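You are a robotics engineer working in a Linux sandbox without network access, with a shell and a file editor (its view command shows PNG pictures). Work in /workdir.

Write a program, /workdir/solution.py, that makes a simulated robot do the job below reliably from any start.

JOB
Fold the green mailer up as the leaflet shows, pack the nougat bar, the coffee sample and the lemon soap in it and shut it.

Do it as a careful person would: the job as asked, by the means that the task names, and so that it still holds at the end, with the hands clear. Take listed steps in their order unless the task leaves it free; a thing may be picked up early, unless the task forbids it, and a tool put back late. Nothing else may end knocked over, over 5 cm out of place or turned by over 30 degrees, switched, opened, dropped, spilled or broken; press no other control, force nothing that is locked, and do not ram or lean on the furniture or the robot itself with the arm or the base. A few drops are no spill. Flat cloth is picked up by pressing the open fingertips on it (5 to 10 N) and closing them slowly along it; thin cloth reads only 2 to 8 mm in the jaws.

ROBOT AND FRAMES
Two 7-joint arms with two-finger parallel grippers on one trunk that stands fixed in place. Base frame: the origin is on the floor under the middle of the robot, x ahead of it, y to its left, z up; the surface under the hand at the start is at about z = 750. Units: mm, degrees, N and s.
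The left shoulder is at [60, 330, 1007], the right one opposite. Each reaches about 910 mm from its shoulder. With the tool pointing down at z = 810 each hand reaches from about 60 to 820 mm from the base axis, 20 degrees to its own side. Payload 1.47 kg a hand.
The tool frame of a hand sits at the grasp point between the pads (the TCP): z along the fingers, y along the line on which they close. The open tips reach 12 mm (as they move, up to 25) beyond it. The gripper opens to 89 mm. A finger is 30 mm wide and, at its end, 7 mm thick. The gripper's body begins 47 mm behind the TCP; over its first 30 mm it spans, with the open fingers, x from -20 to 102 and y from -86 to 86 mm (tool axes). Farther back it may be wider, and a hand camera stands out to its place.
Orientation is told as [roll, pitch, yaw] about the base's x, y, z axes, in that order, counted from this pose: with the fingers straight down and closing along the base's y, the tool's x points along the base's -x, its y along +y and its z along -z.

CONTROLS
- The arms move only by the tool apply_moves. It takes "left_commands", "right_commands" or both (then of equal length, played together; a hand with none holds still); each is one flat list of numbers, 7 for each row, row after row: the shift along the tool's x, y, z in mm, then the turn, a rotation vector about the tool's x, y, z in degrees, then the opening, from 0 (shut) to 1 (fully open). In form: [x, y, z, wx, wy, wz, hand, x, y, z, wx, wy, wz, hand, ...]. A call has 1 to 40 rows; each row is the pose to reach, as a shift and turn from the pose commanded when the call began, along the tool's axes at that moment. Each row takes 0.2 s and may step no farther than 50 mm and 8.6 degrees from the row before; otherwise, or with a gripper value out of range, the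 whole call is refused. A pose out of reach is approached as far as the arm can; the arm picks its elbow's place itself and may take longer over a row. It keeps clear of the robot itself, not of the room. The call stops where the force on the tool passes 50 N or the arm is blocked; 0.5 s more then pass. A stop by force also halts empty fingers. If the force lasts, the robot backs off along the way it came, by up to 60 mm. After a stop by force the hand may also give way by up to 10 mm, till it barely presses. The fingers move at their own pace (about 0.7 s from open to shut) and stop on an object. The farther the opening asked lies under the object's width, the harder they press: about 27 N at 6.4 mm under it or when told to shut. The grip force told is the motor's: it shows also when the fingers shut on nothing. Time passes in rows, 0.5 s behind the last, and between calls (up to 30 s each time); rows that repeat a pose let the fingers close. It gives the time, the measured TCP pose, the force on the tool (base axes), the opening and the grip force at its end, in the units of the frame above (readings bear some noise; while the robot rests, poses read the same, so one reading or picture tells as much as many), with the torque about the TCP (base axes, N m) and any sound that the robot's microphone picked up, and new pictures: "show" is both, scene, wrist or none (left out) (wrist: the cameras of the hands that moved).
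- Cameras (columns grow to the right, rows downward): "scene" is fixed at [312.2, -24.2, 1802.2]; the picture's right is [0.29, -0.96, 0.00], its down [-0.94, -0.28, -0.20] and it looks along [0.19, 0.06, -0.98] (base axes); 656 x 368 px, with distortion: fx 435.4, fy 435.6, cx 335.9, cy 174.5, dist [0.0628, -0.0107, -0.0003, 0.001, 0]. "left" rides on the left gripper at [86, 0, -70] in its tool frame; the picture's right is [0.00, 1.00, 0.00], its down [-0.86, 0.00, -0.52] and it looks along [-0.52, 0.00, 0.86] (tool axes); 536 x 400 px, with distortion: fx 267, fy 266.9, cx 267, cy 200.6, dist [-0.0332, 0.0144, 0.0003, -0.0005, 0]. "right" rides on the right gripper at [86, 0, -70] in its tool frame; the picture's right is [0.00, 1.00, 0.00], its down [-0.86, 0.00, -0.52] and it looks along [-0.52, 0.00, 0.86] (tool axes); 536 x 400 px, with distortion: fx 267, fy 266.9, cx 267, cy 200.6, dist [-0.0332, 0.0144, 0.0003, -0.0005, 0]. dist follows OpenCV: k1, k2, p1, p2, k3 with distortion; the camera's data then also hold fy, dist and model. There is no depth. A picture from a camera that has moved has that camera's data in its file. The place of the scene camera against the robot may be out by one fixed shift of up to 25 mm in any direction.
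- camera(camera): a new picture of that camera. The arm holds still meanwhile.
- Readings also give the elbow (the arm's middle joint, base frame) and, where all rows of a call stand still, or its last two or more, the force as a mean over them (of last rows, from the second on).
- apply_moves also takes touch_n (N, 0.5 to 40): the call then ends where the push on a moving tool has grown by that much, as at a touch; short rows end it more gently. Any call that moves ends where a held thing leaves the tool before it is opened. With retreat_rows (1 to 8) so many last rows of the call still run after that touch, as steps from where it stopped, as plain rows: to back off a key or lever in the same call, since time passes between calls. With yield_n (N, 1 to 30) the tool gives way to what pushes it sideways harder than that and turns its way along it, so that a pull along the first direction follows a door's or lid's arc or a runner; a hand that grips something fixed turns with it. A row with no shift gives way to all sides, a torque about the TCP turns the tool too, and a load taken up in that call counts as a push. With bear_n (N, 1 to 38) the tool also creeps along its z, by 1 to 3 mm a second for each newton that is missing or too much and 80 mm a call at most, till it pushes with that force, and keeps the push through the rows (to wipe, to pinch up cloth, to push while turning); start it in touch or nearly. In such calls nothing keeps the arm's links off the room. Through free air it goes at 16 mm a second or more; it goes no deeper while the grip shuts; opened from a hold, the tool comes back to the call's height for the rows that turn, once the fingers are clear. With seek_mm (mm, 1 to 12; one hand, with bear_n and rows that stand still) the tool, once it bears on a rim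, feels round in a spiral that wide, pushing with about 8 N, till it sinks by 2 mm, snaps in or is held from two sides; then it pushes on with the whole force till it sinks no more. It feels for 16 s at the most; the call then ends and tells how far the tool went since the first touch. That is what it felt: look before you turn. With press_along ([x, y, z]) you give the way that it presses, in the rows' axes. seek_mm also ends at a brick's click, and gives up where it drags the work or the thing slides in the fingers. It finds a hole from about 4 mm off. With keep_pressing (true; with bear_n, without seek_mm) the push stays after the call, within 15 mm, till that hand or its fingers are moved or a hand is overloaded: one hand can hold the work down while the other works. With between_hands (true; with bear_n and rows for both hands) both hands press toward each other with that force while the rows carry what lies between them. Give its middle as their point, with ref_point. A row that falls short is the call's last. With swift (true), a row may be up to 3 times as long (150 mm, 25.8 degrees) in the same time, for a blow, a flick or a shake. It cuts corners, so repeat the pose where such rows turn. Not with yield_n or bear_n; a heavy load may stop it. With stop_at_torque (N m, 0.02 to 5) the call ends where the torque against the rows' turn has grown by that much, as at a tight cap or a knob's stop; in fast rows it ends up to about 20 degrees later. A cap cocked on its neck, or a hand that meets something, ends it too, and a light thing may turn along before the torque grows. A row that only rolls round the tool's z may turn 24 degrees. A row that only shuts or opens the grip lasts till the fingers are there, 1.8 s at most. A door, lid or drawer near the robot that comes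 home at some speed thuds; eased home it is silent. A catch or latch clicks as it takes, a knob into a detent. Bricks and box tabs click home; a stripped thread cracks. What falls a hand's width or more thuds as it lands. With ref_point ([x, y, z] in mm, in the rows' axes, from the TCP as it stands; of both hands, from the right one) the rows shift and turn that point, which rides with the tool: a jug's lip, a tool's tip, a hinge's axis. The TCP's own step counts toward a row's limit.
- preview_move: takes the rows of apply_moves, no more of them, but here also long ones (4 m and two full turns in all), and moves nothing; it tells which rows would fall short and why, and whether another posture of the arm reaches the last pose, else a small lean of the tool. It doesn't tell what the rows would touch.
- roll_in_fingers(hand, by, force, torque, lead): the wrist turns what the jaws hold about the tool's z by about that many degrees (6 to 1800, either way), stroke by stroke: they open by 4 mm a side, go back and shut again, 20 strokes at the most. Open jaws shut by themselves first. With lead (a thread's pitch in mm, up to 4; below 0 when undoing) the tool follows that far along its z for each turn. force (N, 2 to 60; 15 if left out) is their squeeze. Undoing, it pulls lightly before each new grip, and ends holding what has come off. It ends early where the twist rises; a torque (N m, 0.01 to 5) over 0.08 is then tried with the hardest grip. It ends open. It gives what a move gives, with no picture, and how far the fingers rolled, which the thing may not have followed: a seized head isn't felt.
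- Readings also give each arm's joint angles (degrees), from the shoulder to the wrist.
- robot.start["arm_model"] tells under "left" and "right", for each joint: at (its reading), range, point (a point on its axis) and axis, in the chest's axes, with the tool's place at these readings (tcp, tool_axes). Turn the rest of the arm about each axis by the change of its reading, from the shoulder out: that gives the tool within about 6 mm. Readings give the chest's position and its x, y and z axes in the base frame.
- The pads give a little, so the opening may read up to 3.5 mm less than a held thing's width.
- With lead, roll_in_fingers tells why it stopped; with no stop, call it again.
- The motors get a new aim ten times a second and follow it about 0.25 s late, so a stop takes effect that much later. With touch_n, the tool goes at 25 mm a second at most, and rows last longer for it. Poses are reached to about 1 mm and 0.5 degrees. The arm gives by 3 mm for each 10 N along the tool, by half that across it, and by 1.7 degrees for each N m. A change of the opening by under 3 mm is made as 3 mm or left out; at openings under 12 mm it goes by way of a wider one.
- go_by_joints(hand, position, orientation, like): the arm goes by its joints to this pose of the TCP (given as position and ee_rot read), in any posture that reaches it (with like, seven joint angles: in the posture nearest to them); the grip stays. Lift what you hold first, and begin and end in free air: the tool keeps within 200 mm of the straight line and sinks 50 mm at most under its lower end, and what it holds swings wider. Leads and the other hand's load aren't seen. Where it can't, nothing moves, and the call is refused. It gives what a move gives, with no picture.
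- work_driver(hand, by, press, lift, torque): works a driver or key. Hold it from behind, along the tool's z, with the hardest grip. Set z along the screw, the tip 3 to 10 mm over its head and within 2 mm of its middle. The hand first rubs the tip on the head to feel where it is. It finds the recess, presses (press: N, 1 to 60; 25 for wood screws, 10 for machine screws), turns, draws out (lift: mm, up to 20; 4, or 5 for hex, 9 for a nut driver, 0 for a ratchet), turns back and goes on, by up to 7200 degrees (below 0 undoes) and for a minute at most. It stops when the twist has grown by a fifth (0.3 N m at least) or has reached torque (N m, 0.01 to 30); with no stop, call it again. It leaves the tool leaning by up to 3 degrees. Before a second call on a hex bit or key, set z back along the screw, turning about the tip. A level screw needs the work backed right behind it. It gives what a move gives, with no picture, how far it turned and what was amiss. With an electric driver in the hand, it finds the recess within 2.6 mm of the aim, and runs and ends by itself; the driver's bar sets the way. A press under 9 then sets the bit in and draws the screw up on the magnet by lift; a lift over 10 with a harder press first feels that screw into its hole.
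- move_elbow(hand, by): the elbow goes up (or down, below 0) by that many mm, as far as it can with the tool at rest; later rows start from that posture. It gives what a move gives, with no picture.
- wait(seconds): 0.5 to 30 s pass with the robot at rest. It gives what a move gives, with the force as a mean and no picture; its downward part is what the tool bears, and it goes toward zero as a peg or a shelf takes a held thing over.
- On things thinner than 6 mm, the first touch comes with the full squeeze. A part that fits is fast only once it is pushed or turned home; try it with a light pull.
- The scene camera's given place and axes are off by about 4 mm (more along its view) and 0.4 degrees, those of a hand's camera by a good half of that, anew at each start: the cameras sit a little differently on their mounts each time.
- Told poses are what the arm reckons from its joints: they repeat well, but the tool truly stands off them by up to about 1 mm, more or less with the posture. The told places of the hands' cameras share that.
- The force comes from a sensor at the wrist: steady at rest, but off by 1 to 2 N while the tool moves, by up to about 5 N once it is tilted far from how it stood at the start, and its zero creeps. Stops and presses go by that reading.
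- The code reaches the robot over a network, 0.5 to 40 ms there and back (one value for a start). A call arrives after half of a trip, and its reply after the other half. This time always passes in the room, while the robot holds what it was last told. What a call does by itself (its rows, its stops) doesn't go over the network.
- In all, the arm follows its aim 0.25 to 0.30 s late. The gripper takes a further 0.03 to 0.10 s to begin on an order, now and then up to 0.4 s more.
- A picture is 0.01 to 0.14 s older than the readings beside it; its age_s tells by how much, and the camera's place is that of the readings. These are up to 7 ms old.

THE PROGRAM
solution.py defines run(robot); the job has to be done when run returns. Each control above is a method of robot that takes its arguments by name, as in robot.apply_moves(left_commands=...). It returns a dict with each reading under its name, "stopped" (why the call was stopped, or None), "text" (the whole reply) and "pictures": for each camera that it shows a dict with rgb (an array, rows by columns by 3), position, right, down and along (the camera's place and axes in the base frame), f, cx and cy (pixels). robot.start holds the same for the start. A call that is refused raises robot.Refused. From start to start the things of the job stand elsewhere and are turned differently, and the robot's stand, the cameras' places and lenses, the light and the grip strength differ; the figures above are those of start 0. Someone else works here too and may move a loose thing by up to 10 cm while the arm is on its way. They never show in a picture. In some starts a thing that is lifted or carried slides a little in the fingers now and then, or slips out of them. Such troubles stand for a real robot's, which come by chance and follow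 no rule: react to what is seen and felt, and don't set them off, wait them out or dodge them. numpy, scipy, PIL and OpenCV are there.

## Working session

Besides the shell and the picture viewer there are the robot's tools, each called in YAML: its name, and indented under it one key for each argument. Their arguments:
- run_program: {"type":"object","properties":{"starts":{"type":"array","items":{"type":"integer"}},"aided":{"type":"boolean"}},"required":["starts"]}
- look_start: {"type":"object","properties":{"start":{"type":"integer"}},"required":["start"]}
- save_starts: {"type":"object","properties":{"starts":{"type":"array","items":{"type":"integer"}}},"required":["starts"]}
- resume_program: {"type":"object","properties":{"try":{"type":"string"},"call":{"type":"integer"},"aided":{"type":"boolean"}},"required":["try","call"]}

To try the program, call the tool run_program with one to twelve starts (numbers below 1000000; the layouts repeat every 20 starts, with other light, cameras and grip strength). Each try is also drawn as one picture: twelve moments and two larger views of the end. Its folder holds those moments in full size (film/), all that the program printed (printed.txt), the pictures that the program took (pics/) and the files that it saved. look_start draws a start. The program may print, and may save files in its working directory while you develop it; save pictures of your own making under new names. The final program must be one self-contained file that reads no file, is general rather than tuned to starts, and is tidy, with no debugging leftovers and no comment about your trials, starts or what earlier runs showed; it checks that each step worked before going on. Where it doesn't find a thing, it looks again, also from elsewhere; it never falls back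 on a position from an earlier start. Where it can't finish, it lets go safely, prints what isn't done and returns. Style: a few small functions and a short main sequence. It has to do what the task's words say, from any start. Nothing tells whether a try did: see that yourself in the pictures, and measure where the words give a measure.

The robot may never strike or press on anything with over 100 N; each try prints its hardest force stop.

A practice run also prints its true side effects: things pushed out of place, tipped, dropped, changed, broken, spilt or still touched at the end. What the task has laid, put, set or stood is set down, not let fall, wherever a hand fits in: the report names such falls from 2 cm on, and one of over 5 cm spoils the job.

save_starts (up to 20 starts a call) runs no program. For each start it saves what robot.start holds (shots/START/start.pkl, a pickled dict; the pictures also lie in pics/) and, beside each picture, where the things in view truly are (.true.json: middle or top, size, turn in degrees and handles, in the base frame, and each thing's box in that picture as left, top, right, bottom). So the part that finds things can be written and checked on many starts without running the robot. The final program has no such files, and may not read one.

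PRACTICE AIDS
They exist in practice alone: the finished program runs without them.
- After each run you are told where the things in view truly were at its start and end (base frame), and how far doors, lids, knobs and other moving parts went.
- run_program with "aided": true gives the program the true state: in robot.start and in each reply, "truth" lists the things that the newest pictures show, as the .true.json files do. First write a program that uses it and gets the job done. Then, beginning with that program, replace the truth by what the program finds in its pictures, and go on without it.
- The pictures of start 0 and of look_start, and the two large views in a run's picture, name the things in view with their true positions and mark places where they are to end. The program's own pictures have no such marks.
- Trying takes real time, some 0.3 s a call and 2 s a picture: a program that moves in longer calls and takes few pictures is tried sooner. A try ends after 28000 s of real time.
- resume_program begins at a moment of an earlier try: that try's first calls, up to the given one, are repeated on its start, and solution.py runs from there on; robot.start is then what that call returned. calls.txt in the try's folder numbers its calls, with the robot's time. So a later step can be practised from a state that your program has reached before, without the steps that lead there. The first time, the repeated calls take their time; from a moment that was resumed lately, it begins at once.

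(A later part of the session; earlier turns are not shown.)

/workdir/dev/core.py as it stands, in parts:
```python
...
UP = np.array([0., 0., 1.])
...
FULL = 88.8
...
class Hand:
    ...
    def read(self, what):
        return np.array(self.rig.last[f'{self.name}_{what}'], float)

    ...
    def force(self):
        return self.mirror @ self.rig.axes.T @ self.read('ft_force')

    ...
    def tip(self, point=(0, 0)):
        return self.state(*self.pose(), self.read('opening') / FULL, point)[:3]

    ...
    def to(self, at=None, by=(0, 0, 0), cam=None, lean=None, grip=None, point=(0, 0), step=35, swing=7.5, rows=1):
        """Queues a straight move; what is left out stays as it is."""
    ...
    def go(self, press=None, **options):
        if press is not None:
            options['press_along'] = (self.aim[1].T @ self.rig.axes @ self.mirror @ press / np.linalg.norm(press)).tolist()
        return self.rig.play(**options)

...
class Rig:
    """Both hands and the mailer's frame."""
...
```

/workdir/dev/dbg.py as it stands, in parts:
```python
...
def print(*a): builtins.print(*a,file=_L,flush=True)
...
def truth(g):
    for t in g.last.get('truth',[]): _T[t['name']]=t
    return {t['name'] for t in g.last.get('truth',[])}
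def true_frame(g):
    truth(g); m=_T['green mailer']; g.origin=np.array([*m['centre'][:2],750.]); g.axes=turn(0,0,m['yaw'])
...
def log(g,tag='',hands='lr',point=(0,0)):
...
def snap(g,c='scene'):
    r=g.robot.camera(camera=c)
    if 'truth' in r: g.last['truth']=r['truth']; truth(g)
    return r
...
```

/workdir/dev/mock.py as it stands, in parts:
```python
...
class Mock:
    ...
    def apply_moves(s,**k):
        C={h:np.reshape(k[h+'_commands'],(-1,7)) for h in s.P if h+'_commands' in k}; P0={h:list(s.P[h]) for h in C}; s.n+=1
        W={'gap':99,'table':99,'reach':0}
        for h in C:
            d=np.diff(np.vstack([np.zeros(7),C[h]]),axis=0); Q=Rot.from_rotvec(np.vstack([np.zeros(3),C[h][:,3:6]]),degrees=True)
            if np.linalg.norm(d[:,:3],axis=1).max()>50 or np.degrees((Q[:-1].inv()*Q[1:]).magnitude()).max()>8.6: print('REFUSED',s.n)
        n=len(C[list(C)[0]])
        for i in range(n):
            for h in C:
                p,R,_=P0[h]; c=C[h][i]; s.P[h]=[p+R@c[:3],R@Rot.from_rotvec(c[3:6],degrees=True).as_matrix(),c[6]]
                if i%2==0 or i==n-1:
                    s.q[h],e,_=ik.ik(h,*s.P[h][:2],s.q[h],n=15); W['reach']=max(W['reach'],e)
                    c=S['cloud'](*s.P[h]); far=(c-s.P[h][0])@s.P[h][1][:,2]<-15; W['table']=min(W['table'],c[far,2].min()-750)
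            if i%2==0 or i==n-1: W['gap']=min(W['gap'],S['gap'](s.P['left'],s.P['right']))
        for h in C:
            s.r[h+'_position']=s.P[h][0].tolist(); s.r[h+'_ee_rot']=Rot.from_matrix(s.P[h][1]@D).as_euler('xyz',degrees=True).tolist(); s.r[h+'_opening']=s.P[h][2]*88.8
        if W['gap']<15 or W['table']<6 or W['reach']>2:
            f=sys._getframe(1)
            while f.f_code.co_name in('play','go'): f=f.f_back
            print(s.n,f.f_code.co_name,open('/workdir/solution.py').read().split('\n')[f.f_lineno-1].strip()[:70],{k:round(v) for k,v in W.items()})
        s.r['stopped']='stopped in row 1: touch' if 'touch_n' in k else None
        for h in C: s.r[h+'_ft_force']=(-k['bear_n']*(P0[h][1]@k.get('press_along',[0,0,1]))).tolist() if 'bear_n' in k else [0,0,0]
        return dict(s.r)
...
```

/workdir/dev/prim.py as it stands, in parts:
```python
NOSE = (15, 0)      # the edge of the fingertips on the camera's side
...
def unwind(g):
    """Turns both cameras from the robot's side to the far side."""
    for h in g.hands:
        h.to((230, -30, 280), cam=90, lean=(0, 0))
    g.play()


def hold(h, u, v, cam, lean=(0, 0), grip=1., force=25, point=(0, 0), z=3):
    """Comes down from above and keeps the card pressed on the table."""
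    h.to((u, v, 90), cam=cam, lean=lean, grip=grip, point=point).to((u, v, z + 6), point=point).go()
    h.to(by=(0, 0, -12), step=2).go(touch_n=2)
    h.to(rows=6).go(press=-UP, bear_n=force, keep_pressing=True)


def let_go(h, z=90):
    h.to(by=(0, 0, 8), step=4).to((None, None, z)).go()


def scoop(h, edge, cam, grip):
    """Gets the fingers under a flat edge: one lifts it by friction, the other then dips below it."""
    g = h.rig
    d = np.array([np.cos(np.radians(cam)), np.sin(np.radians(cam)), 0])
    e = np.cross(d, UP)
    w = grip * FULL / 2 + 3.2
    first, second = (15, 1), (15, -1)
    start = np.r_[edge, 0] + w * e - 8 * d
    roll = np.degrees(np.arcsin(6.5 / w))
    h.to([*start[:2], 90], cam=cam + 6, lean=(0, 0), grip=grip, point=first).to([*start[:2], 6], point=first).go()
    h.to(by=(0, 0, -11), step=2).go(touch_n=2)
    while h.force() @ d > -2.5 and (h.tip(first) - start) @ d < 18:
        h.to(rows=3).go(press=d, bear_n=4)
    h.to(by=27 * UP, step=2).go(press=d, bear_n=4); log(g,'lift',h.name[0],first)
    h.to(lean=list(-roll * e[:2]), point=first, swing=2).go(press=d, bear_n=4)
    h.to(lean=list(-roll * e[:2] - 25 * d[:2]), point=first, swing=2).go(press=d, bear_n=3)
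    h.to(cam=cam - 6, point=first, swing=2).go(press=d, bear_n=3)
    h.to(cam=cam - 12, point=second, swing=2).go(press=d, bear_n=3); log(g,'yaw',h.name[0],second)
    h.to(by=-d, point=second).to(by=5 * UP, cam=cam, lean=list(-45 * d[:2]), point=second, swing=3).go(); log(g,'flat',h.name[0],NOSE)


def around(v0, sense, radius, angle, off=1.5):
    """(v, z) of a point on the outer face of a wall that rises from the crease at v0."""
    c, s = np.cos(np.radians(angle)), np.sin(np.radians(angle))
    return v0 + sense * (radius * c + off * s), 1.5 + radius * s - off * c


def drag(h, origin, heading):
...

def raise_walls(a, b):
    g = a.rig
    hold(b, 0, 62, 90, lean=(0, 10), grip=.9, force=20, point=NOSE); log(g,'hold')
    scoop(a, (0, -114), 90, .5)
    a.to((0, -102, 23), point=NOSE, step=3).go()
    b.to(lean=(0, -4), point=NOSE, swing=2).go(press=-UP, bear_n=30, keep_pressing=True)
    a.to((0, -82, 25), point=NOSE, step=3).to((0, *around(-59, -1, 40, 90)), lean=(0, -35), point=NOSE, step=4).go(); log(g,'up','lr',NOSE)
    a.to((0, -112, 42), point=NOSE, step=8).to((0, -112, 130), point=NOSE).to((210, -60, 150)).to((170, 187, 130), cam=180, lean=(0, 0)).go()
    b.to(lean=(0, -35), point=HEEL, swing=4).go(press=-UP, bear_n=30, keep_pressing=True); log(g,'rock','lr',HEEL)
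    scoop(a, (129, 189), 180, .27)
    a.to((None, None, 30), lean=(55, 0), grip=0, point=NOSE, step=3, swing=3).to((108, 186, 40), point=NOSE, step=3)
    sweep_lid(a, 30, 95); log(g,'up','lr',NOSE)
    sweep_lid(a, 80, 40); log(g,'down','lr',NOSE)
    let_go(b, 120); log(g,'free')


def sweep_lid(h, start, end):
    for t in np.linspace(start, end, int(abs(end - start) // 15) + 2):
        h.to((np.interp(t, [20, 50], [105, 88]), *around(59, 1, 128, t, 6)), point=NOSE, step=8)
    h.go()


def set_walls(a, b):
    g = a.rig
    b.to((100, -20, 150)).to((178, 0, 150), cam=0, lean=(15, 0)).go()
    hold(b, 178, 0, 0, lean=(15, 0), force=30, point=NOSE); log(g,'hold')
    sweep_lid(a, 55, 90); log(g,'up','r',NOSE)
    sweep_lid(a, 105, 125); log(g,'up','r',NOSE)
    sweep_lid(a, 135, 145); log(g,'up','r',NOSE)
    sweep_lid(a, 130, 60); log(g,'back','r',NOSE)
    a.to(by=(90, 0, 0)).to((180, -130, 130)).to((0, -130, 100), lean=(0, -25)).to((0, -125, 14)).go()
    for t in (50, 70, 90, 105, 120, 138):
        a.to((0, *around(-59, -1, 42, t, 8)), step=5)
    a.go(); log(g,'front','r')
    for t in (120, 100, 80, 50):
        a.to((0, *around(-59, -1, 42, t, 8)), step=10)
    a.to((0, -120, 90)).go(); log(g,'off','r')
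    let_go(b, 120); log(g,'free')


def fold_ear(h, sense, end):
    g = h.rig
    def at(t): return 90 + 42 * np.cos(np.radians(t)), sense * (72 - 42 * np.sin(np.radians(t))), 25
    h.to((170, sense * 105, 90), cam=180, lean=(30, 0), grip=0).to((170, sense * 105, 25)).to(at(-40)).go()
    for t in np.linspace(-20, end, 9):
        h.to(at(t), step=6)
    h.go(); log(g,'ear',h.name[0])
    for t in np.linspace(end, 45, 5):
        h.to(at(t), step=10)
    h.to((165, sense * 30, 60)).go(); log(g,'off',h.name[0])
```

```bash
cd /workdir && dev/L
```

```text
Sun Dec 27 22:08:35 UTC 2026
/workdir/runs/021_start19
hold    12s |l -0.9 0.7 2.9 F 2.8 -2.8 12.3 |r 236.1 -40.4 280.3 F -0.2 0.1 0.0 |  
drag    13s |l -5.7 -32.4 1.6 F 0.8 4.2 10.3 |r 236.1 -40.3 280.2 F -0.4 0.2 0.1 |  BOX 4 -27 1 y-2 t0 
hold    21s |l -2.0 48.0 4.5 F 3.2 -6.2 19.5 |r 232.4 -2.9 280.4 F 0.1 0.1 -0.1 |  
lift    32s |r 25.9 -112.0 25.7 F 0.2 -3.2 -0.6 | bw=8 fw=2 BOX 2 4 10 y0 t8 
yaw     41s |r -23.8 -105.1 16.5 F 0.1 -3.8 -0.5 | bw=8 fw=3 BOX 2 5 10 y0 t8 
flat    43s |r 1.8 -104.6 21.5 F -1.0 -0.6 -1.0 | bw=8 fw=3 BOX 2 5 10 y0 t8 
up      50s |l -2.7 67.0 3.2 F 4.9 -1.0 28.7 |r -1.8 -61.8 40.4 F -0.9 -3.9 -3.6 | fw=81 BOX 2 5 1 y0 t0 
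rock    60s |l -1.7 38.6 1.5 F 6.8 2.1 38.6 |r 183.9 186.4 130.6 F -0.2 0.2 -0.4 | fw=38 BOX 3 6 1 y0 t0 
lift    67s |r 130.3 203.4 27.3 F -0.8 0.2 -0.3 | fw=38 BOX 3 6 1 y0 t0 
yaw     77s |r 61.8 176.2 21.1 F -0.4 -0.1 0.1 | fw=38 BOX 3 6 1 y0 t0 
flat    80s |r 62.6 192.1 26.0 F -0.2 -0.4 0.2 | fw=38 BOX 3 6 1 y0 t0 
up      91s |l -1.8 62.8 19.0 F 6.8 2.6 37.0 |r 88.3 54.4 129.4 F -0.2 -0.5 0.4 | fw=38 BOX 4 5 1 y0 t0 
down    95s |l -1.9 62.7 19.0 F 7.0 2.2 37.5 |r 94.3 161.5 78.6 F -0.5 -0.5 0.3 | fw=38 BOX 4 5 1 y0 t0 
free    97s |l -1.1 51.6 119.2 F 0.6 0.0 -0.2 |r 103.0 161.9 66.3 F -0.5 -0.5 0.3 | fw=38 BOX 3 2 2 y0 t0 
hold    106s |l 163.3 1.7 5.9 F 3.4 -7.5 30.8 |r 99.9 159.6 66.6 F -0.4 -0.5 0.1 | fw=38? 
up      110s |r 88.7 65.8 130.3 F -0.4 -0.2 0.0 | fw=38? 
up      113s |r 88.9 -9.0 110.6 F -0.6 -0.4 0.2 | fw=38 
up      115s |r 89.3 -42.0 80.7 F -0.4 -0.5 0.1 | fw=38 
back    120s |r 88.0 128.6 108.9 F -0.6 -0.6 -0.1 | fw=38? 
front   131s |r 1.1 -34.9 36.6 F -1.2 -4.0 0.0 | fw=124 BOX 0 5 2 y1 t0 
off     134s |r 1.7 -119.7 90.7 F -0.7 0.1 -0.4 | fw=62 BOX 0 5 2 y1 t0 
free    136s |l 164.7 -0.6 111.6 F 0.4 0.0 -0.2 |r 1.6 -119.6 90.8 F -0.6 0.1 -0.3 | fw=62 BOX 0 3 2 y1 t0 
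hold    143s |l 40.0 0.6 5.9 F 5.4 -4.7 25.5 |r 171.1 -104.3 111.0 F -0.2 0.2 -0.3 | fw=62 
ear     150s |r 61.5 -42.5 25.3 F -0.5 0.5 0.0 | fw=56 rfe=149 
off     153s |r 166.0 -29.8 61.1 F -0.4 -0.2 -0.5 | fw=56 rfe=76 
ear     162s |r 61.2 41.7 25.3 F -0.2 0.1 -0.3 | fw=56 rfe=76 
off     165s |r 165.1 29.3 60.6 F -0.4 -0.3 -0.7 | fw=56 rfe=76 
```

```bash
cd /workdir && sed -n 22,28p runs/021_start19/calls.txt; python3 - <<'EOF'
s=open('dev/prim.py').read()
i=s.index("def scoop"); j=s.index("def around")
s=s[:i]+'''def scoop(h, edge, cam, grip, push=4):
    """Gets the fingers under a flat edge: one lifts it by friction, the other then takes it over lower down."""
    g = h.rig
    d = np.array([np.cos(np.radians(cam)), np.sin(np.radians(cam)), 0])
    e = np.cross(d, UP)
    w = grip * FULL / 2 + 3.2
    first, second = (15, 1), (15, -1)
    start = np.r_[edge, 0] + w * e - 9 * d
    roll = np.degrees(np.arcsin(5.5 / w)) * -e[:2]

    def bears(point):
        h.go(press=d, bear_n=push); log(g,'  bear',h.name[0],point)
        return h.force() @ d < -1.5

    h.to([*start[:2], 60], cam=cam + 7, lean=(0, 0), grip=grip, point=first).to([*start[:2], 6], point=first).go()
    h.to(by=(0, 0, -11), step=2).go(touch_n=2)
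    while h.force() @ d > -2.5 and (h.tip(first) - start) @ d < 20:
        h.to(rows=3).go(press=d, bear_n=push)
    log(g,'  touch',h.name[0],first)
    h.to(by=13 * UP, lean=list(roll), point=first, step=2, swing=3)
    if not bears(first): return False
    h.to(cam=cam, point=first, swing=3).to(cam=cam - 7, point=second, swing=3)
    if not bears(second): return False
    h.to(by=15 * UP + 4 * d, lean=list(roll - 25 * d[:2]), point=second, step=2, swing=3)
    if not bears(second): return False
    h.to(by=5 * UP + 2 * d, cam=cam, lean=list(-45 * d[:2]), point=second, swing=3).go(); log(g,'flat',h.name[0],NOSE)
    return True


'''+s[j:]
open('dev/prim.py','w').write(s)
EOF
cat > dev/e7.py <<'EOF'
def run(robot):
    g=Rig(robot); L,R=g.hands; h=R
    true_frame(g); log(g,'start')
    for v,N in ((186,4),(186,3),(186,5),(180,4),(191,4)):
        print(v,N)
        ok=scoop(R,(129,v),180,.27,N); print(ok)
        if ok: R.to(by=(25,0,0),step=6).go()
        R.to(by=(0,0,20)).to((150,187,60)).go()
EOF
dev/B prim e7
```

```text
22 46.9 s apply_moves
23 50.2 s apply_moves
24 56.8 s apply_moves
25 59.5 s apply_moves
26 61.0 s apply_moves
27 62.7 s apply_moves
28 63.8 s apply_moves
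```

resume_program:
  try: "021_start19"
  call: 25
  aided: true

```text
start 19: the program ran to its end; ended at 134 s after 44 calls; force stops 0; side effects: sample box is still touched; picture: runs/022_start19/film.png
truly, at the start (base frame, mm): green mailer middle [435.0, 9.0, 751.0], turned -84.0 degrees; nougat bar middle [524.0, 352.0, 767.0], turned 99.0 degrees; green mailer inside top [439.0, 10.0, 753.0], turned -84.0 degrees; coffee sample middle [514.0, -423.0, 767.0], turned 5.0 degrees; lemon soap middle [499.0, -332.0, 767.0], turned 14.0 degrees; green mailer left outer wall middle [421.0, 131.0, 751.0], turned to -0.0 degrees (shut 90.0, open 0.0); green mailer left back ear middle [508.0, 134.0, 751.0], turned to 0.0 degrees (shut 90.0, open 0.0); green mailer left wall top middle [418.0, 163.0, 751.0], turned to 0.0 degrees (shut 90.0, open 0.0); green mailer left inner wall middle [414.0, 195.0, 751.0], turned to 0.0 degrees (shut 90.0, open 0.0); green mailer back wall middle [522.0, 19.0, 751.0], turned to -0.0 degrees (shut 90.0, open 0.0); green mailer left front ear middle [336.0, 115.0, 751.0], turned to -0.0 degrees (shut 90.0, open 0.0); green mailer front wall middle [348.0, 0.0, 751.0], turned to 0.0 degrees (shut 90.0, open 0.0); green mailer left lid wing middle [598.0, 131.0, 751.0], turned to 0.0 degrees (shut 90.0, open 0.0); green mailer lid middle [608.0, 28.0, 751.0], turned to -0.0 degrees (shut 90.0, open 0.0); green mailer right inner wall middle [455.0, -176.0, 751.0], turned to 0.0 degrees (shut 90.0, open 0.0); green mailer right outer wall middle [448.0, -112.0, 751.0], turned to -0.0 degrees (shut 90.0, open 0.0)
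truly, at the end (base frame, mm): green mailer middle [411.0, -3.0, 751.0], turned -86.0 degrees; nougat bar middle [524.0, 352.0, 767.0], turned 99.0 degrees; green mailer inside top [415.0, -2.0, 753.0], turned -86.0 degrees; coffee sample middle [514.0, -423.0, 767.0], turned 5.0 degrees; lemon soap middle [499.0, -332.0, 767.0], turned 14.0 degrees; green mailer back wall middle [499.0, 4.0, 752.0], turned to 0.3 degrees (shut 90.0, open 0.0); green mailer right lid wing middle [594.0, -91.0, 758.0], turned to 17.9 degrees (shut 90.0, open 0.0); green mailer front wall middle [330.0, -9.0, 769.0], turned to 37.8 degrees (shut 90.0, open 0.0); green mailer left back ear middle [489.0, 120.0, 752.0], turned to 0.1 degrees (shut 90.0, open 0.0); green mailer left outer wall middle [402.0, 120.0, 752.0], turned to 0.8 degrees (shut 90.0, open 0.0); green mailer right back ear middle [506.0, -112.0, 752.0], turned to 0.1 degrees (shut 90.0, open 0.0); green mailer right outer wall middle [420.0, -125.0, 752.0], turned to 0.8 degrees (shut 90.0, open 0.0); green mailer lid middle [585.0, 11.0, 752.0], turned to -0.2 degrees (shut 90.0, open 0.0); green mailer left wall top middle [399.0, 152.0, 752.0], turned to -0.0 degrees (shut 90.0, open 0.0); green mailer right wall top middle [423.0, -157.0, 752.0], turned to -0.0 degrees (shut 90.0, open 0.0); green mailer left front ear middle [322.0, 107.0, 769.0], turned to 0.3 degrees (shut 90.0, open 0.0)
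truly, parts that move: green mailer left outer wall turns from 90 (shut) to 0 (open) degrees: -0 at the start, -0 to 1.3 on the way, 0.8 at the end; green mailer left back ear turns from 90 (shut) to 0 (open) degrees: 0 at the start, 0 to 0.1 on the way, 0.1 at the end; green mailer left wall top turns from 90 (shut) to 0 (open) degrees: 0 at the start, 0 to 0 on the way, -0 at the end; green mailer left inner wall turns from 90 (shut) to 0 (open) degrees: 0 at the start, 0 to 0 on the way, 0 at the end; green mailer back wall turns from 90 (shut) to 0 (open) degrees: -0 at the start, -0 to 8.8 on the way, 0.3 at the end; green mailer left front ear turns from 90 (shut) to 0 (open) degrees: -0 at the start, -0 to 0.3 on the way, 0.3 at the end; green mailer front wall turns from 90 (shut) to 0 (open) degrees: 0 at the start, 0 to 80.8 on the way, 37.8 at the end; green mailer left lid wing turns from 90 (shut) to 0 (open) degrees: 0 at the start, 0 to 0.2 on the way, 0.2 at the end
```

```bash
cd /workdir && dev/L
```

```text
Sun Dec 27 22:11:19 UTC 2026
/workdir/runs/022_start19
start   60s |l 2.0 44.9 10.1 F 6.8 2.1 38.6 |r 165.8 180.4 130.7 F -0.2 0.2 -0.4 | fw=38 
186 4
  touch 65s |r 130.8 201.1 0.5 F 3.8 -1.0 0.8 | fw=38 
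  bear  67s |r 130.1 201.7 12.5 F 3.6 -0.5 -0.5 | bw=2 fw=38 rlw=5 
  bear  69s |r 130.1 173.7 2.2 F 4.7 -0.2 1.0 | bw=2 fw=38 rlw=6 
  bear  71s |r 122.9 173.0 16.3 F 3.4 -1.3 -1.1 | bw=3 fw=38 rlw=22 
flat    74s |r 119.0 188.0 22.5 F 1.4 -1.3 -0.8 | bw=4 fw=38 rlw=24 
True
186 3
  touch 84s |r 130.1 201.7 0.4 F 3.4 1.2 0.2 | fw=38 rlw=8 
  bear  86s |r 128.8 201.8 12.8 F 2.2 0.9 -0.6 | bw=2 fw=38 rlw=16 
  bear  88s |r 128.0 173.5 2.6 F 2.7 1.2 0.1 | fw=38 rlw=19 
  bear  90s |r 118.4 173.0 18.0 F 1.0 -1.2 -1.7 | bw=4 fw=38 rlw=28 
False
186 5
  touch 97s |r 130.0 201.6 0.2 F 4.4 0.2 0.8 | fw=38 rlw=11 
  bear  99s |r 126.8 202.5 13.1 F 2.3 2.0 -0.1 | fw=38 rlw=25 
  bear  101s |r 125.6 174.5 2.3 F 4.9 0.9 1.0 | fw=38 rlw=27 
  bear  103s |r 110.9 172.1 18.8 F 1.6 -0.4 -0.5 | bw=2 fw=38 rlw=40 
flat    106s |r 108.9 187.4 24.6 F 0.9 -1.0 -0.6 | bw=4 fw=38 rlw=36 
True
180 4
  touch 116s |r 128.8 196.6 0.6 F 4.7 -0.5 0.9 | fw=38 rlw=17 
  bear  118s |r 124.9 197.3 13.4 F 1.4 1.8 -0.1 | fw=38 rlw=30 
False
191 4
  touch 126s |r 129.0 206.1 0.3 F 3.9 -1.0 1.6 | fw=38 rlw=16 
  bear  128s |r 124.4 206.6 13.6 F 1.8 1.7 -0.2 | fw=38 rlw=31 
  bear  130s |r 123.7 178.4 2.7 F 5.1 -0.2 1.9 | fw=38 rlw=33 
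  bear  132s |r 110.4 176.9 18.8 F 0.7 -1.2 -1.2 | bw=4 fw=38 rlw=40 
False
```

```bash
cd /workdir && python3 - <<'EOF'
s=open('dev/prim.py').read()
s=s.replace("""        h.go(press=d, bear_n=push); log(g,'  bear',h.name[0],point)
        return h.force() @ d < -1.5
""","""        h.go(press=d, bear_n=push); log(g,'  bear',h.name[0],point)
        return True
""")
s=s.replace("""    a.to((0, -112, 42), point=NOSE, step=8)""","""    a.to((0, -112, 42), point=NOSE, step=8)""")
s=s.replace("""    scoop(a, (129, 189), 180, .27)
""","""
def raise_back(a, b):
    g = a.rig
    true_frame(g)
    scoop(a, (129, 186), 180, .27)
""")
s=s.replace("force=30, point=NOSE); log(g,'hold')\n    sweep","force=30, point=NOSE); log(g,'hold'); true_frame(g)\n    sweep")
s=s.replace("""    for t in (50, 70, 90, 105, 120, 138):
        a.to((0, *around(-59, -1, 42, t, 8)), step=5)
    a.go(); log(g,'front','r')
""","""    for t in (50, 70, 90, 105, 120):
        a.to((0, *around(-59, -1, 42, t, 8)), step=5)
    a.go(); log(g,'front','r')
    a.to((0, *around(-59, -1, 42, 140, 8)), step=3).to((0, *around(-59, -1, 42, 160, 8)), step=3).go(touch_n=10); log(g,'front','r')
""")
open('dev/prim.py','w').write(s)
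EOF
cat > dev/e6.py <<'EOF'
def run(robot):
    g=Rig(robot); L,R=g.hands
    truth(g)
    if robot.start['clock']<1:
        unwind(g); true_frame(g)
        drag(L,np.array([400.,0,750]),0); true_frame(g)
        raise_walls(R,L)
    raise_back(R,L); true_frame(g)
    set_walls(R,L); true_frame(g)
    for a,b in((R,L),(L,R)):
        a.to((190,-60,130),cam=180,lean=(30,0)).go()
        b.to((190,-30,130),cam=0,lean=(15,0)).go()
        hold(b,55,0,0,lean=(15,0),grip=.7,point=NOSE); log(g,'hold'); true_frame(g)
        fold_ear(a,-1,143); fold_ear(a,1,143); snap(g,a.name)
        let_go(b,120); log(g,'free')
EOF
dev/B prim e6; python3 dev/mock.py 19
```

```text
start 19 calls 68
```

resume_program:
  try: "021_start19"
  call: 25
  aided: true

```text
start 19: the program ran to its end; ended at 207 s after 53 calls; force stops 1, the hardest at 50 N; side effects: none; picture: runs/023_start19/film.png
truly, at the start (base frame, mm): green mailer middle [435.0, 9.0, 751.0], turned -84.0 degrees; nougat bar middle [524.0, 352.0, 767.0], turned 99.0 degrees; green mailer inside top [439.0, 10.0, 753.0], turned -84.0 degrees; coffee sample middle [514.0, -423.0, 767.0], turned 5.0 degrees; lemon soap middle [499.0, -332.0, 767.0], turned 14.0 degrees; green mailer left outer wall middle [421.0, 131.0, 751.0], turned to -0.0 degrees (shut 90.0, open 0.0); green mailer left back ear middle [508.0, 134.0, 751.0], turned to 0.0 degrees (shut 90.0, open 0.0); green mailer left wall top middle [418.0, 163.0, 751.0], turned to 0.0 degrees (shut 90.0, open 0.0); green mailer left inner wall middle [414.0, 195.0, 751.0], turned to 0.0 degrees (shut 90.0, open 0.0); green mailer back wall middle [522.0, 19.0, 751.0], turned to -0.0 degrees (shut 90.0, open 0.0); green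 mailer left front ear middle [336.0, 115.0, 751.0], turned to -0.0 degrees (shut 90.0, open 0.0); green mailer front wall middle [348.0, 0.0, 751.0], turned to 0.0 degrees (shut 90.0, open 0.0); green mailer left lid wing middle [598.0, 131.0, 751.0], turned to 0.0 degrees (shut 90.0, open 0.0); green mailer lid middle [608.0, 28.0, 751.0], turned to -0.0 degrees (shut 90.0, open 0.0); green mailer right inner wall middle [455.0, -176.0, 751.0], turned to 0.0 degrees (shut 90.0, open 0.0); green mailer right outer wall middle [448.0, -112.0, 751.0], turned to -0.0 degrees (shut 90.0, open 0.0)
truly, at the end (base frame, mm): green mailer middle [417.0, 2.0, 755.0], turned -84.0 degrees; nougat bar middle [524.0, 352.0, 767.0], turned 99.0 degrees; green mailer inside top [421.0, 2.0, 756.0], turned -84.0 degrees; coffee sample middle [514.0, -423.0, 767.0], turned 5.0 degrees; green mailer left inner wall middle [398.0, 187.0, 755.0], turned to 0.7 degrees (shut 90.0, open 0.0); green mailer left wall top middle [402.0, 156.0, 755.0], turned to -0.7 degrees (shut 90.0, open 0.0); green mailer left outer wall middle [405.0, 123.0, 755.0], turned to 0.1 degrees (shut 90.0, open 0.0); green mailer left back ear middle [492.0, 126.0, 752.0], turned to 0.1 degrees (shut 90.0, open 0.0); green mailer right front ear middle [378.0, -97.0, 795.0], turned to 80.2 degrees (shut 90.0, open 0.0); green mailer left front ear middle [360.0, 90.0, 795.0], turned to 81.5 degrees (shut 90.0, open 0.0); green mailer front wall middle [346.0, -6.0, 784.0], turned to 60.2 degrees (shut 90.0, open 0.0); green mailer right outer wall middle [429.0, -120.0, 755.0], turned to 0.1 degrees (shut 90.0, open 0.0); green mailer back wall middle [504.0, 10.0, 752.0], turned to 4.5 degrees (shut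 90.0, open 0.0); green mailer right back ear middle [514.0, -105.0, 752.0], turned to 0.0 degrees (shut 90.0, open 0.0); green mailer left lid wing middle [581.0, 122.0, 752.0], turned to 0.2 degrees (shut 90.0, open 0.0); green mailer right inner wall middle [435.0, -184.0, 755.0], turned to 0.0 degrees (shut 90.0, open 0.0)
truly, parts that move: green mailer left outer wall turns from 90 (shut) to 0 (open) degrees: -0 at the start, -0.3 to 0.9 on the way, 0.1 at the end; green mailer left back ear turns from 90 (shut) to 0 (open) degrees: 0 at the start, 0 to 0.1 on the way, 0.1 at the end; green mailer left wall top turns from 90 (shut) to 0 (open) degrees: 0 at the start, -0.9 to 0.1 on the way, -0.7 at the end; green mailer left inner wall turns from 90 (shut) to 0 (open) degrees: 0 at the start, 0 to 1.1 on the way, 0.7 at the end; green mailer back wall turns from 90 (shut) to 0 (open) degrees: -0 at the start, -0 to 5 on the way, 4.5 at the end; green mailer left front ear turns from 90 (shut) to 0 (open) degrees: -0 at the start, -0 to 81.5 on the way, 81.5 at the end; green mailer front wall turns from 90 (shut) to 0 (open) degrees: 0 at the start, 0 to 136 on the way, 60.2 at the end; green mailer left lid wing turns from 90 (shut) to 0 (open) degrees: 0 at the start, 0 to 0.2 on the way, 0.2 at the end
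```

```bash
cd /workdir && dev/L
```

```text
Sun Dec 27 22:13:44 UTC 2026
/workdir/runs/023_start19
  touch 65s |r 130.8 201.4 0.3 F 4.1 -0.8 1.2 | fw=38 
  bear  67s |r 130.2 201.5 12.6 F 3.0 0.3 -0.4 | bw=2 fw=38 rlw=5 
  bear  69s |r 130.0 173.7 2.3 F 4.5 0.8 0.8 | bw=2 fw=38 rlw=6 
  bear  71s |r 123.1 172.8 16.2 F 4.1 -1.0 -1.0 | bw=3 fw=38 rlw=21 
flat    74s |r 119.2 187.8 23.1 F 1.0 -0.1 -1.1 | bw=5 fw=38 l=2 rlw=23 
up      81s |l 2.0 56.8 18.7 F 6.9 2.5 37.0 |r 86.6 54.6 129.1 F -0.5 -0.4 0.1 | bw=4 fw=38 l=-2 rlw=38 
down    85s |l 1.9 56.7 18.8 F 7.2 2.2 37.5 |r 93.7 161.6 78.4 F -0.4 -0.6 0.3 | bw=4 fw=38 l=-2 rlw=38 
free    87s |l 3.4 37.7 99.9 F 0.3 -0.1 0.1 |r 102.3 161.7 66.2 F -0.4 -0.4 0.2 | bw=5 fw=38 rlw=38 BOX -0 -6 2 y0 t0 
hold    96s |l 164.3 -0.2 5.2 F 2.7 -7.4 32.8 |r 102.7 167.4 66.4 F -0.7 -0.6 0.3 | bw=5 fw=38 rlw=38 
up      100s |r 87.8 65.8 128.8 F -0.4 -0.5 0.4 | bw=5 fw=38 rlw=38 
up      102s |r 87.3 -9.7 109.0 F -0.4 -0.5 0.4 | bw=5 fw=38 rlw=38? 
up      104s |r 87.1 -42.4 79.5 F -0.5 -0.1 0.4 | bw=5? fw=38 rlw=38? 
back    110s |r 87.6 128.6 108.6 F -0.3 -0.3 0.4 | bw=5 fw=38? rlw=38 
front   120s |r -0.0 -45.7 40.0 F -0.3 -4.5 -0.9 | bw=5 fw=107 rlw=38? BOX -1 7 4 y1 t1 
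front   122s |r -0.2 -25.5 28.3 F -0.4 -3.6 2.1 | bw=5 fw=136 rfe=-3 rlw=38? BOX -0 9 2 y2 t0 STOP:row 10 (right hand): the force on the tool change 
off     125s |r 0.4 -120.5 88.1 F -0.6 0.2 -0.2 | bw=5 fw=70 rlw=38? BOX -0 9 2 y2 t0 
free    128s |l 163.7 -0.9 119.9 F 0.0 0.0 0.2 |r -0.1 -119.4 88.5 F -1.2 0.2 -0.3 | bw=5 fw=70 rlw=38? BOX -0 8 6 y2 t4 
hold    136s |l 41.0 1.8 5.9 F 5.2 -4.8 25.3 |r 189.7 -59.0 131.2 F -0.5 0.3 -0.2 | bw=5 fw=70 rlw=38? 
ear     144s |r 56.1 -46.3 26.2 F -0.4 0.4 0.1 | bw=5 fw=61 rfe=156 rlw=38? 
off     148s |r 164.8 -28.3 60.4 F -0.5 0.1 -0.3 | bw=5 fw=61 rfe=80 rlw=38? 
ear     157s |r 57.5 48.1 25.2 F -0.3 0.1 -0.5 | bw=5 fw=61 rfe=80 rlw=38 
off     160s |r 164.4 31.4 61.3 F -0.7 0.3 -0.5 | bw=5 fw=61 rfe=80 rlw=38? 
free    163s |l 41.3 1.7 119.6 F 0.6 0.1 -0.2 |r 164.6 31.7 61.1 F -0.7 0.2 -0.4 | bw=5 fw=61 rfe=80 rlw=38 BOX 0 1 6 y0 t4 
hold    180s |l 190.2 -60.4 130.2 F 0.3 -0.1 0.2 |r 40.7 2.2 5.6 F 3.7 -7.3 25.7 | bw=4 fw=61 rfe=80 rlw=38? 
ear     188s |l 58.0 -47.5 24.5 F 0.8 0.3 1.0 | bw=4 fw=61 rfe=80 rlw=38? 
off     192s |l 165.3 -30.0 59.8 F 0.1 -0.2 0.1 | bw=4 fw=60 rfe=80 rlw=38? 
ear     201s |l 57.1 46.4 23.8 F 0.0 -0.2 0.1 | bw=4 fw=60 rfe=80 rlw=38? 
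off     204s |l 164.8 29.6 60.0 F 0.2 0.1 0.1 | bw=4 fw=60 rfe=80 rlw=38? 
free    207s |l 165.1 29.9 59.8 F 0.1 0.0 0.2 |r 41.1 1.7 119.6 F -0.8 -0.0 -0.7 | bw=4 fw=60 lfe=82 rfe=80 rlw=38? BOX -1 1 5 y0 t3 
```

```bash
cd /workdir
cat >> dev/dbg.py <<'EOF'
_play=Rig.play
def _play2(g,**k):
    w=_play(g,**k); truth(g)
    if w and 'changed by as much' not in w:
        import sys; f=sys._getframe(1)
        while f.f_code.co_name in('go',): f=f.f_back
        print('!!',f.f_code.co_name,f.f_lineno,g.last['clock'],w[:110])
    return w
Rig.play=_play2
EOF
sed -i "s/while f.f_code.co_name in('play','go')/while f.f_code.co_name in('play','go','_play2')/" dev/mock.py
python3 - <<'EOF'
s=open('dev/prim.py').read()
s=s.replace("h.go(press=d, bear_n=push); log(g,'  bear',h.name[0],point)","h.go(press=d, bear_n=push)").replace("    log(g,'  touch',h.name[0],first)\n","")
i=s.index("def raise_walls"); j=s.index("def fold_ear")
s=s[:i]+'''def raise_walls(a, b):
    g = a.rig
    hold(b, 0, 88, 90, force=20); log(g,'hold')
    scoop(a, (0, -114), 90, .5)
    a.to((0, -100, 26), point=NOSE, step=4)
    for t in (15, 30, 45, 62):
        a.to((0, *around(59, -1, 152, t)), point=NOSE, step=8)
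    a.go(); log(g,'tilt','lr',NOSE)
    for t in (45, 30, 15):
        a.to((0, *around(59, -1, 152, t)), point=NOSE, step=12)
    a.to((0, -92, 23), point=NOSE, step=12).go(); log(g,'down','lr',NOSE)
    let_go(b, 70); log(g,'free')
    b.to((55, 40, 70), cam=0, lean=(15, 0), grip=.3).to((55, 28, 40), point=NOSE).to((55, 22, 9), point=NOSE, step=5).go(); log(g,'rock')
    hold(b, 55, 22, 0, lean=(15, 0), grip=.6, force=30, point=NOSE, high=9); log(g,'hold'); true_frame(g)
    a.to((20, -82, 25), point=NOSE, step=3)
    for t in (70, 90, 105, 120):
        a.to((25, *around(-59, -1, 42, t)), lean=(0, -35), point=NOSE, step=5)
    a.go(); log(g,'front','r',NOSE)
    a.to((25, *around(-59, -1, 42, 140)), point=NOSE, step=3).to((25, *around(-59, -1, 42, 160)), point=NOSE, step=3).go(touch_n=10); log(g,'front','r',NOSE)
    for t in (120, 100, 80, 50):
        a.to((25, *around(-59, -1, 44, t)), point=NOSE, step=10)
    a.to((25, -110, 110), point=NOSE).go(); log(g,'off','r')
    a.to((200, -60, 120)).to((190, 150, 70), cam=180, lean=(50, 0), grip=0).to((160, 187, 26), point=NOSE).to((72, 187, 26), point=NOSE, step=12).go(); log(g,'under','r',NOSE)
    sweep_lid(a, 25, 90); log(g,'up','lr',NOSE)
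    sweep_lid(a, 75, 35); log(g,'down','lr',NOSE)
    let_go(b, 120); log(g,'free')


def sweep_lid(h, start, end):
    for t in np.linspace(start, end, int(abs(end - start) // 15) + 2):
        h.to((72, *around(59, 1, 128, t, 6)), point=NOSE, step=8)
    h.go()


def set_walls(a, b):
    g = a.rig
    b.to((178, 0, 120), cam=0, lean=(15, 0)).go()
    hold(b, 178, 0, 0, lean=(15, 0), force=30, point=NOSE); log(g,'hold'); true_frame(g)
    sweep_lid(a, 50, 90); log(g,'up','r',NOSE)
    sweep_lid(a, 105, 125); log(g,'up','r',NOSE)
    sweep_lid(a, 135, 145); log(g,'up','r',NOSE)
    sweep_lid(a, 130, 55); log(g,'back','r',NOSE)
    a.to(by=(100, 0, 0)).go()
    let_go(b, 120); log(g,'free')


'''+s[j:]
s=s.replace("point=(0, 0), z=3):","point=(0, 0), z=3, high=90):").replace("h.to((u, v, 90), cam=cam, lean=lean, grip=grip","h.to((u, v, high), cam=cam, lean=lean, grip=grip")
open('dev/prim.py','w').write(s)
s=open('dev/e6.py').read()
s=s.replace("        raise_walls(R,L)\n    raise_back(R,L); true_frame(g)","    true_frame(g); raise_walls(R,L); true_frame(g)").replace("        a.to((190,-60,130),cam=180,lean=(30,0)).go()\n        b.to((190,-30,130),cam=0,lean=(15,0)).go()","        a.to((200,0,130)).to((200,-60,130),cam=180,lean=(30,0))\n        b.to((200,0,130)).to((200,-30,130),cam=0,lean=(15,0)).go()")
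open('dev/e6.py','w').write(s)
EOF
dev/B prim e6; python3 dev/mock.py 19
```

```text
start 19 calls 62
```

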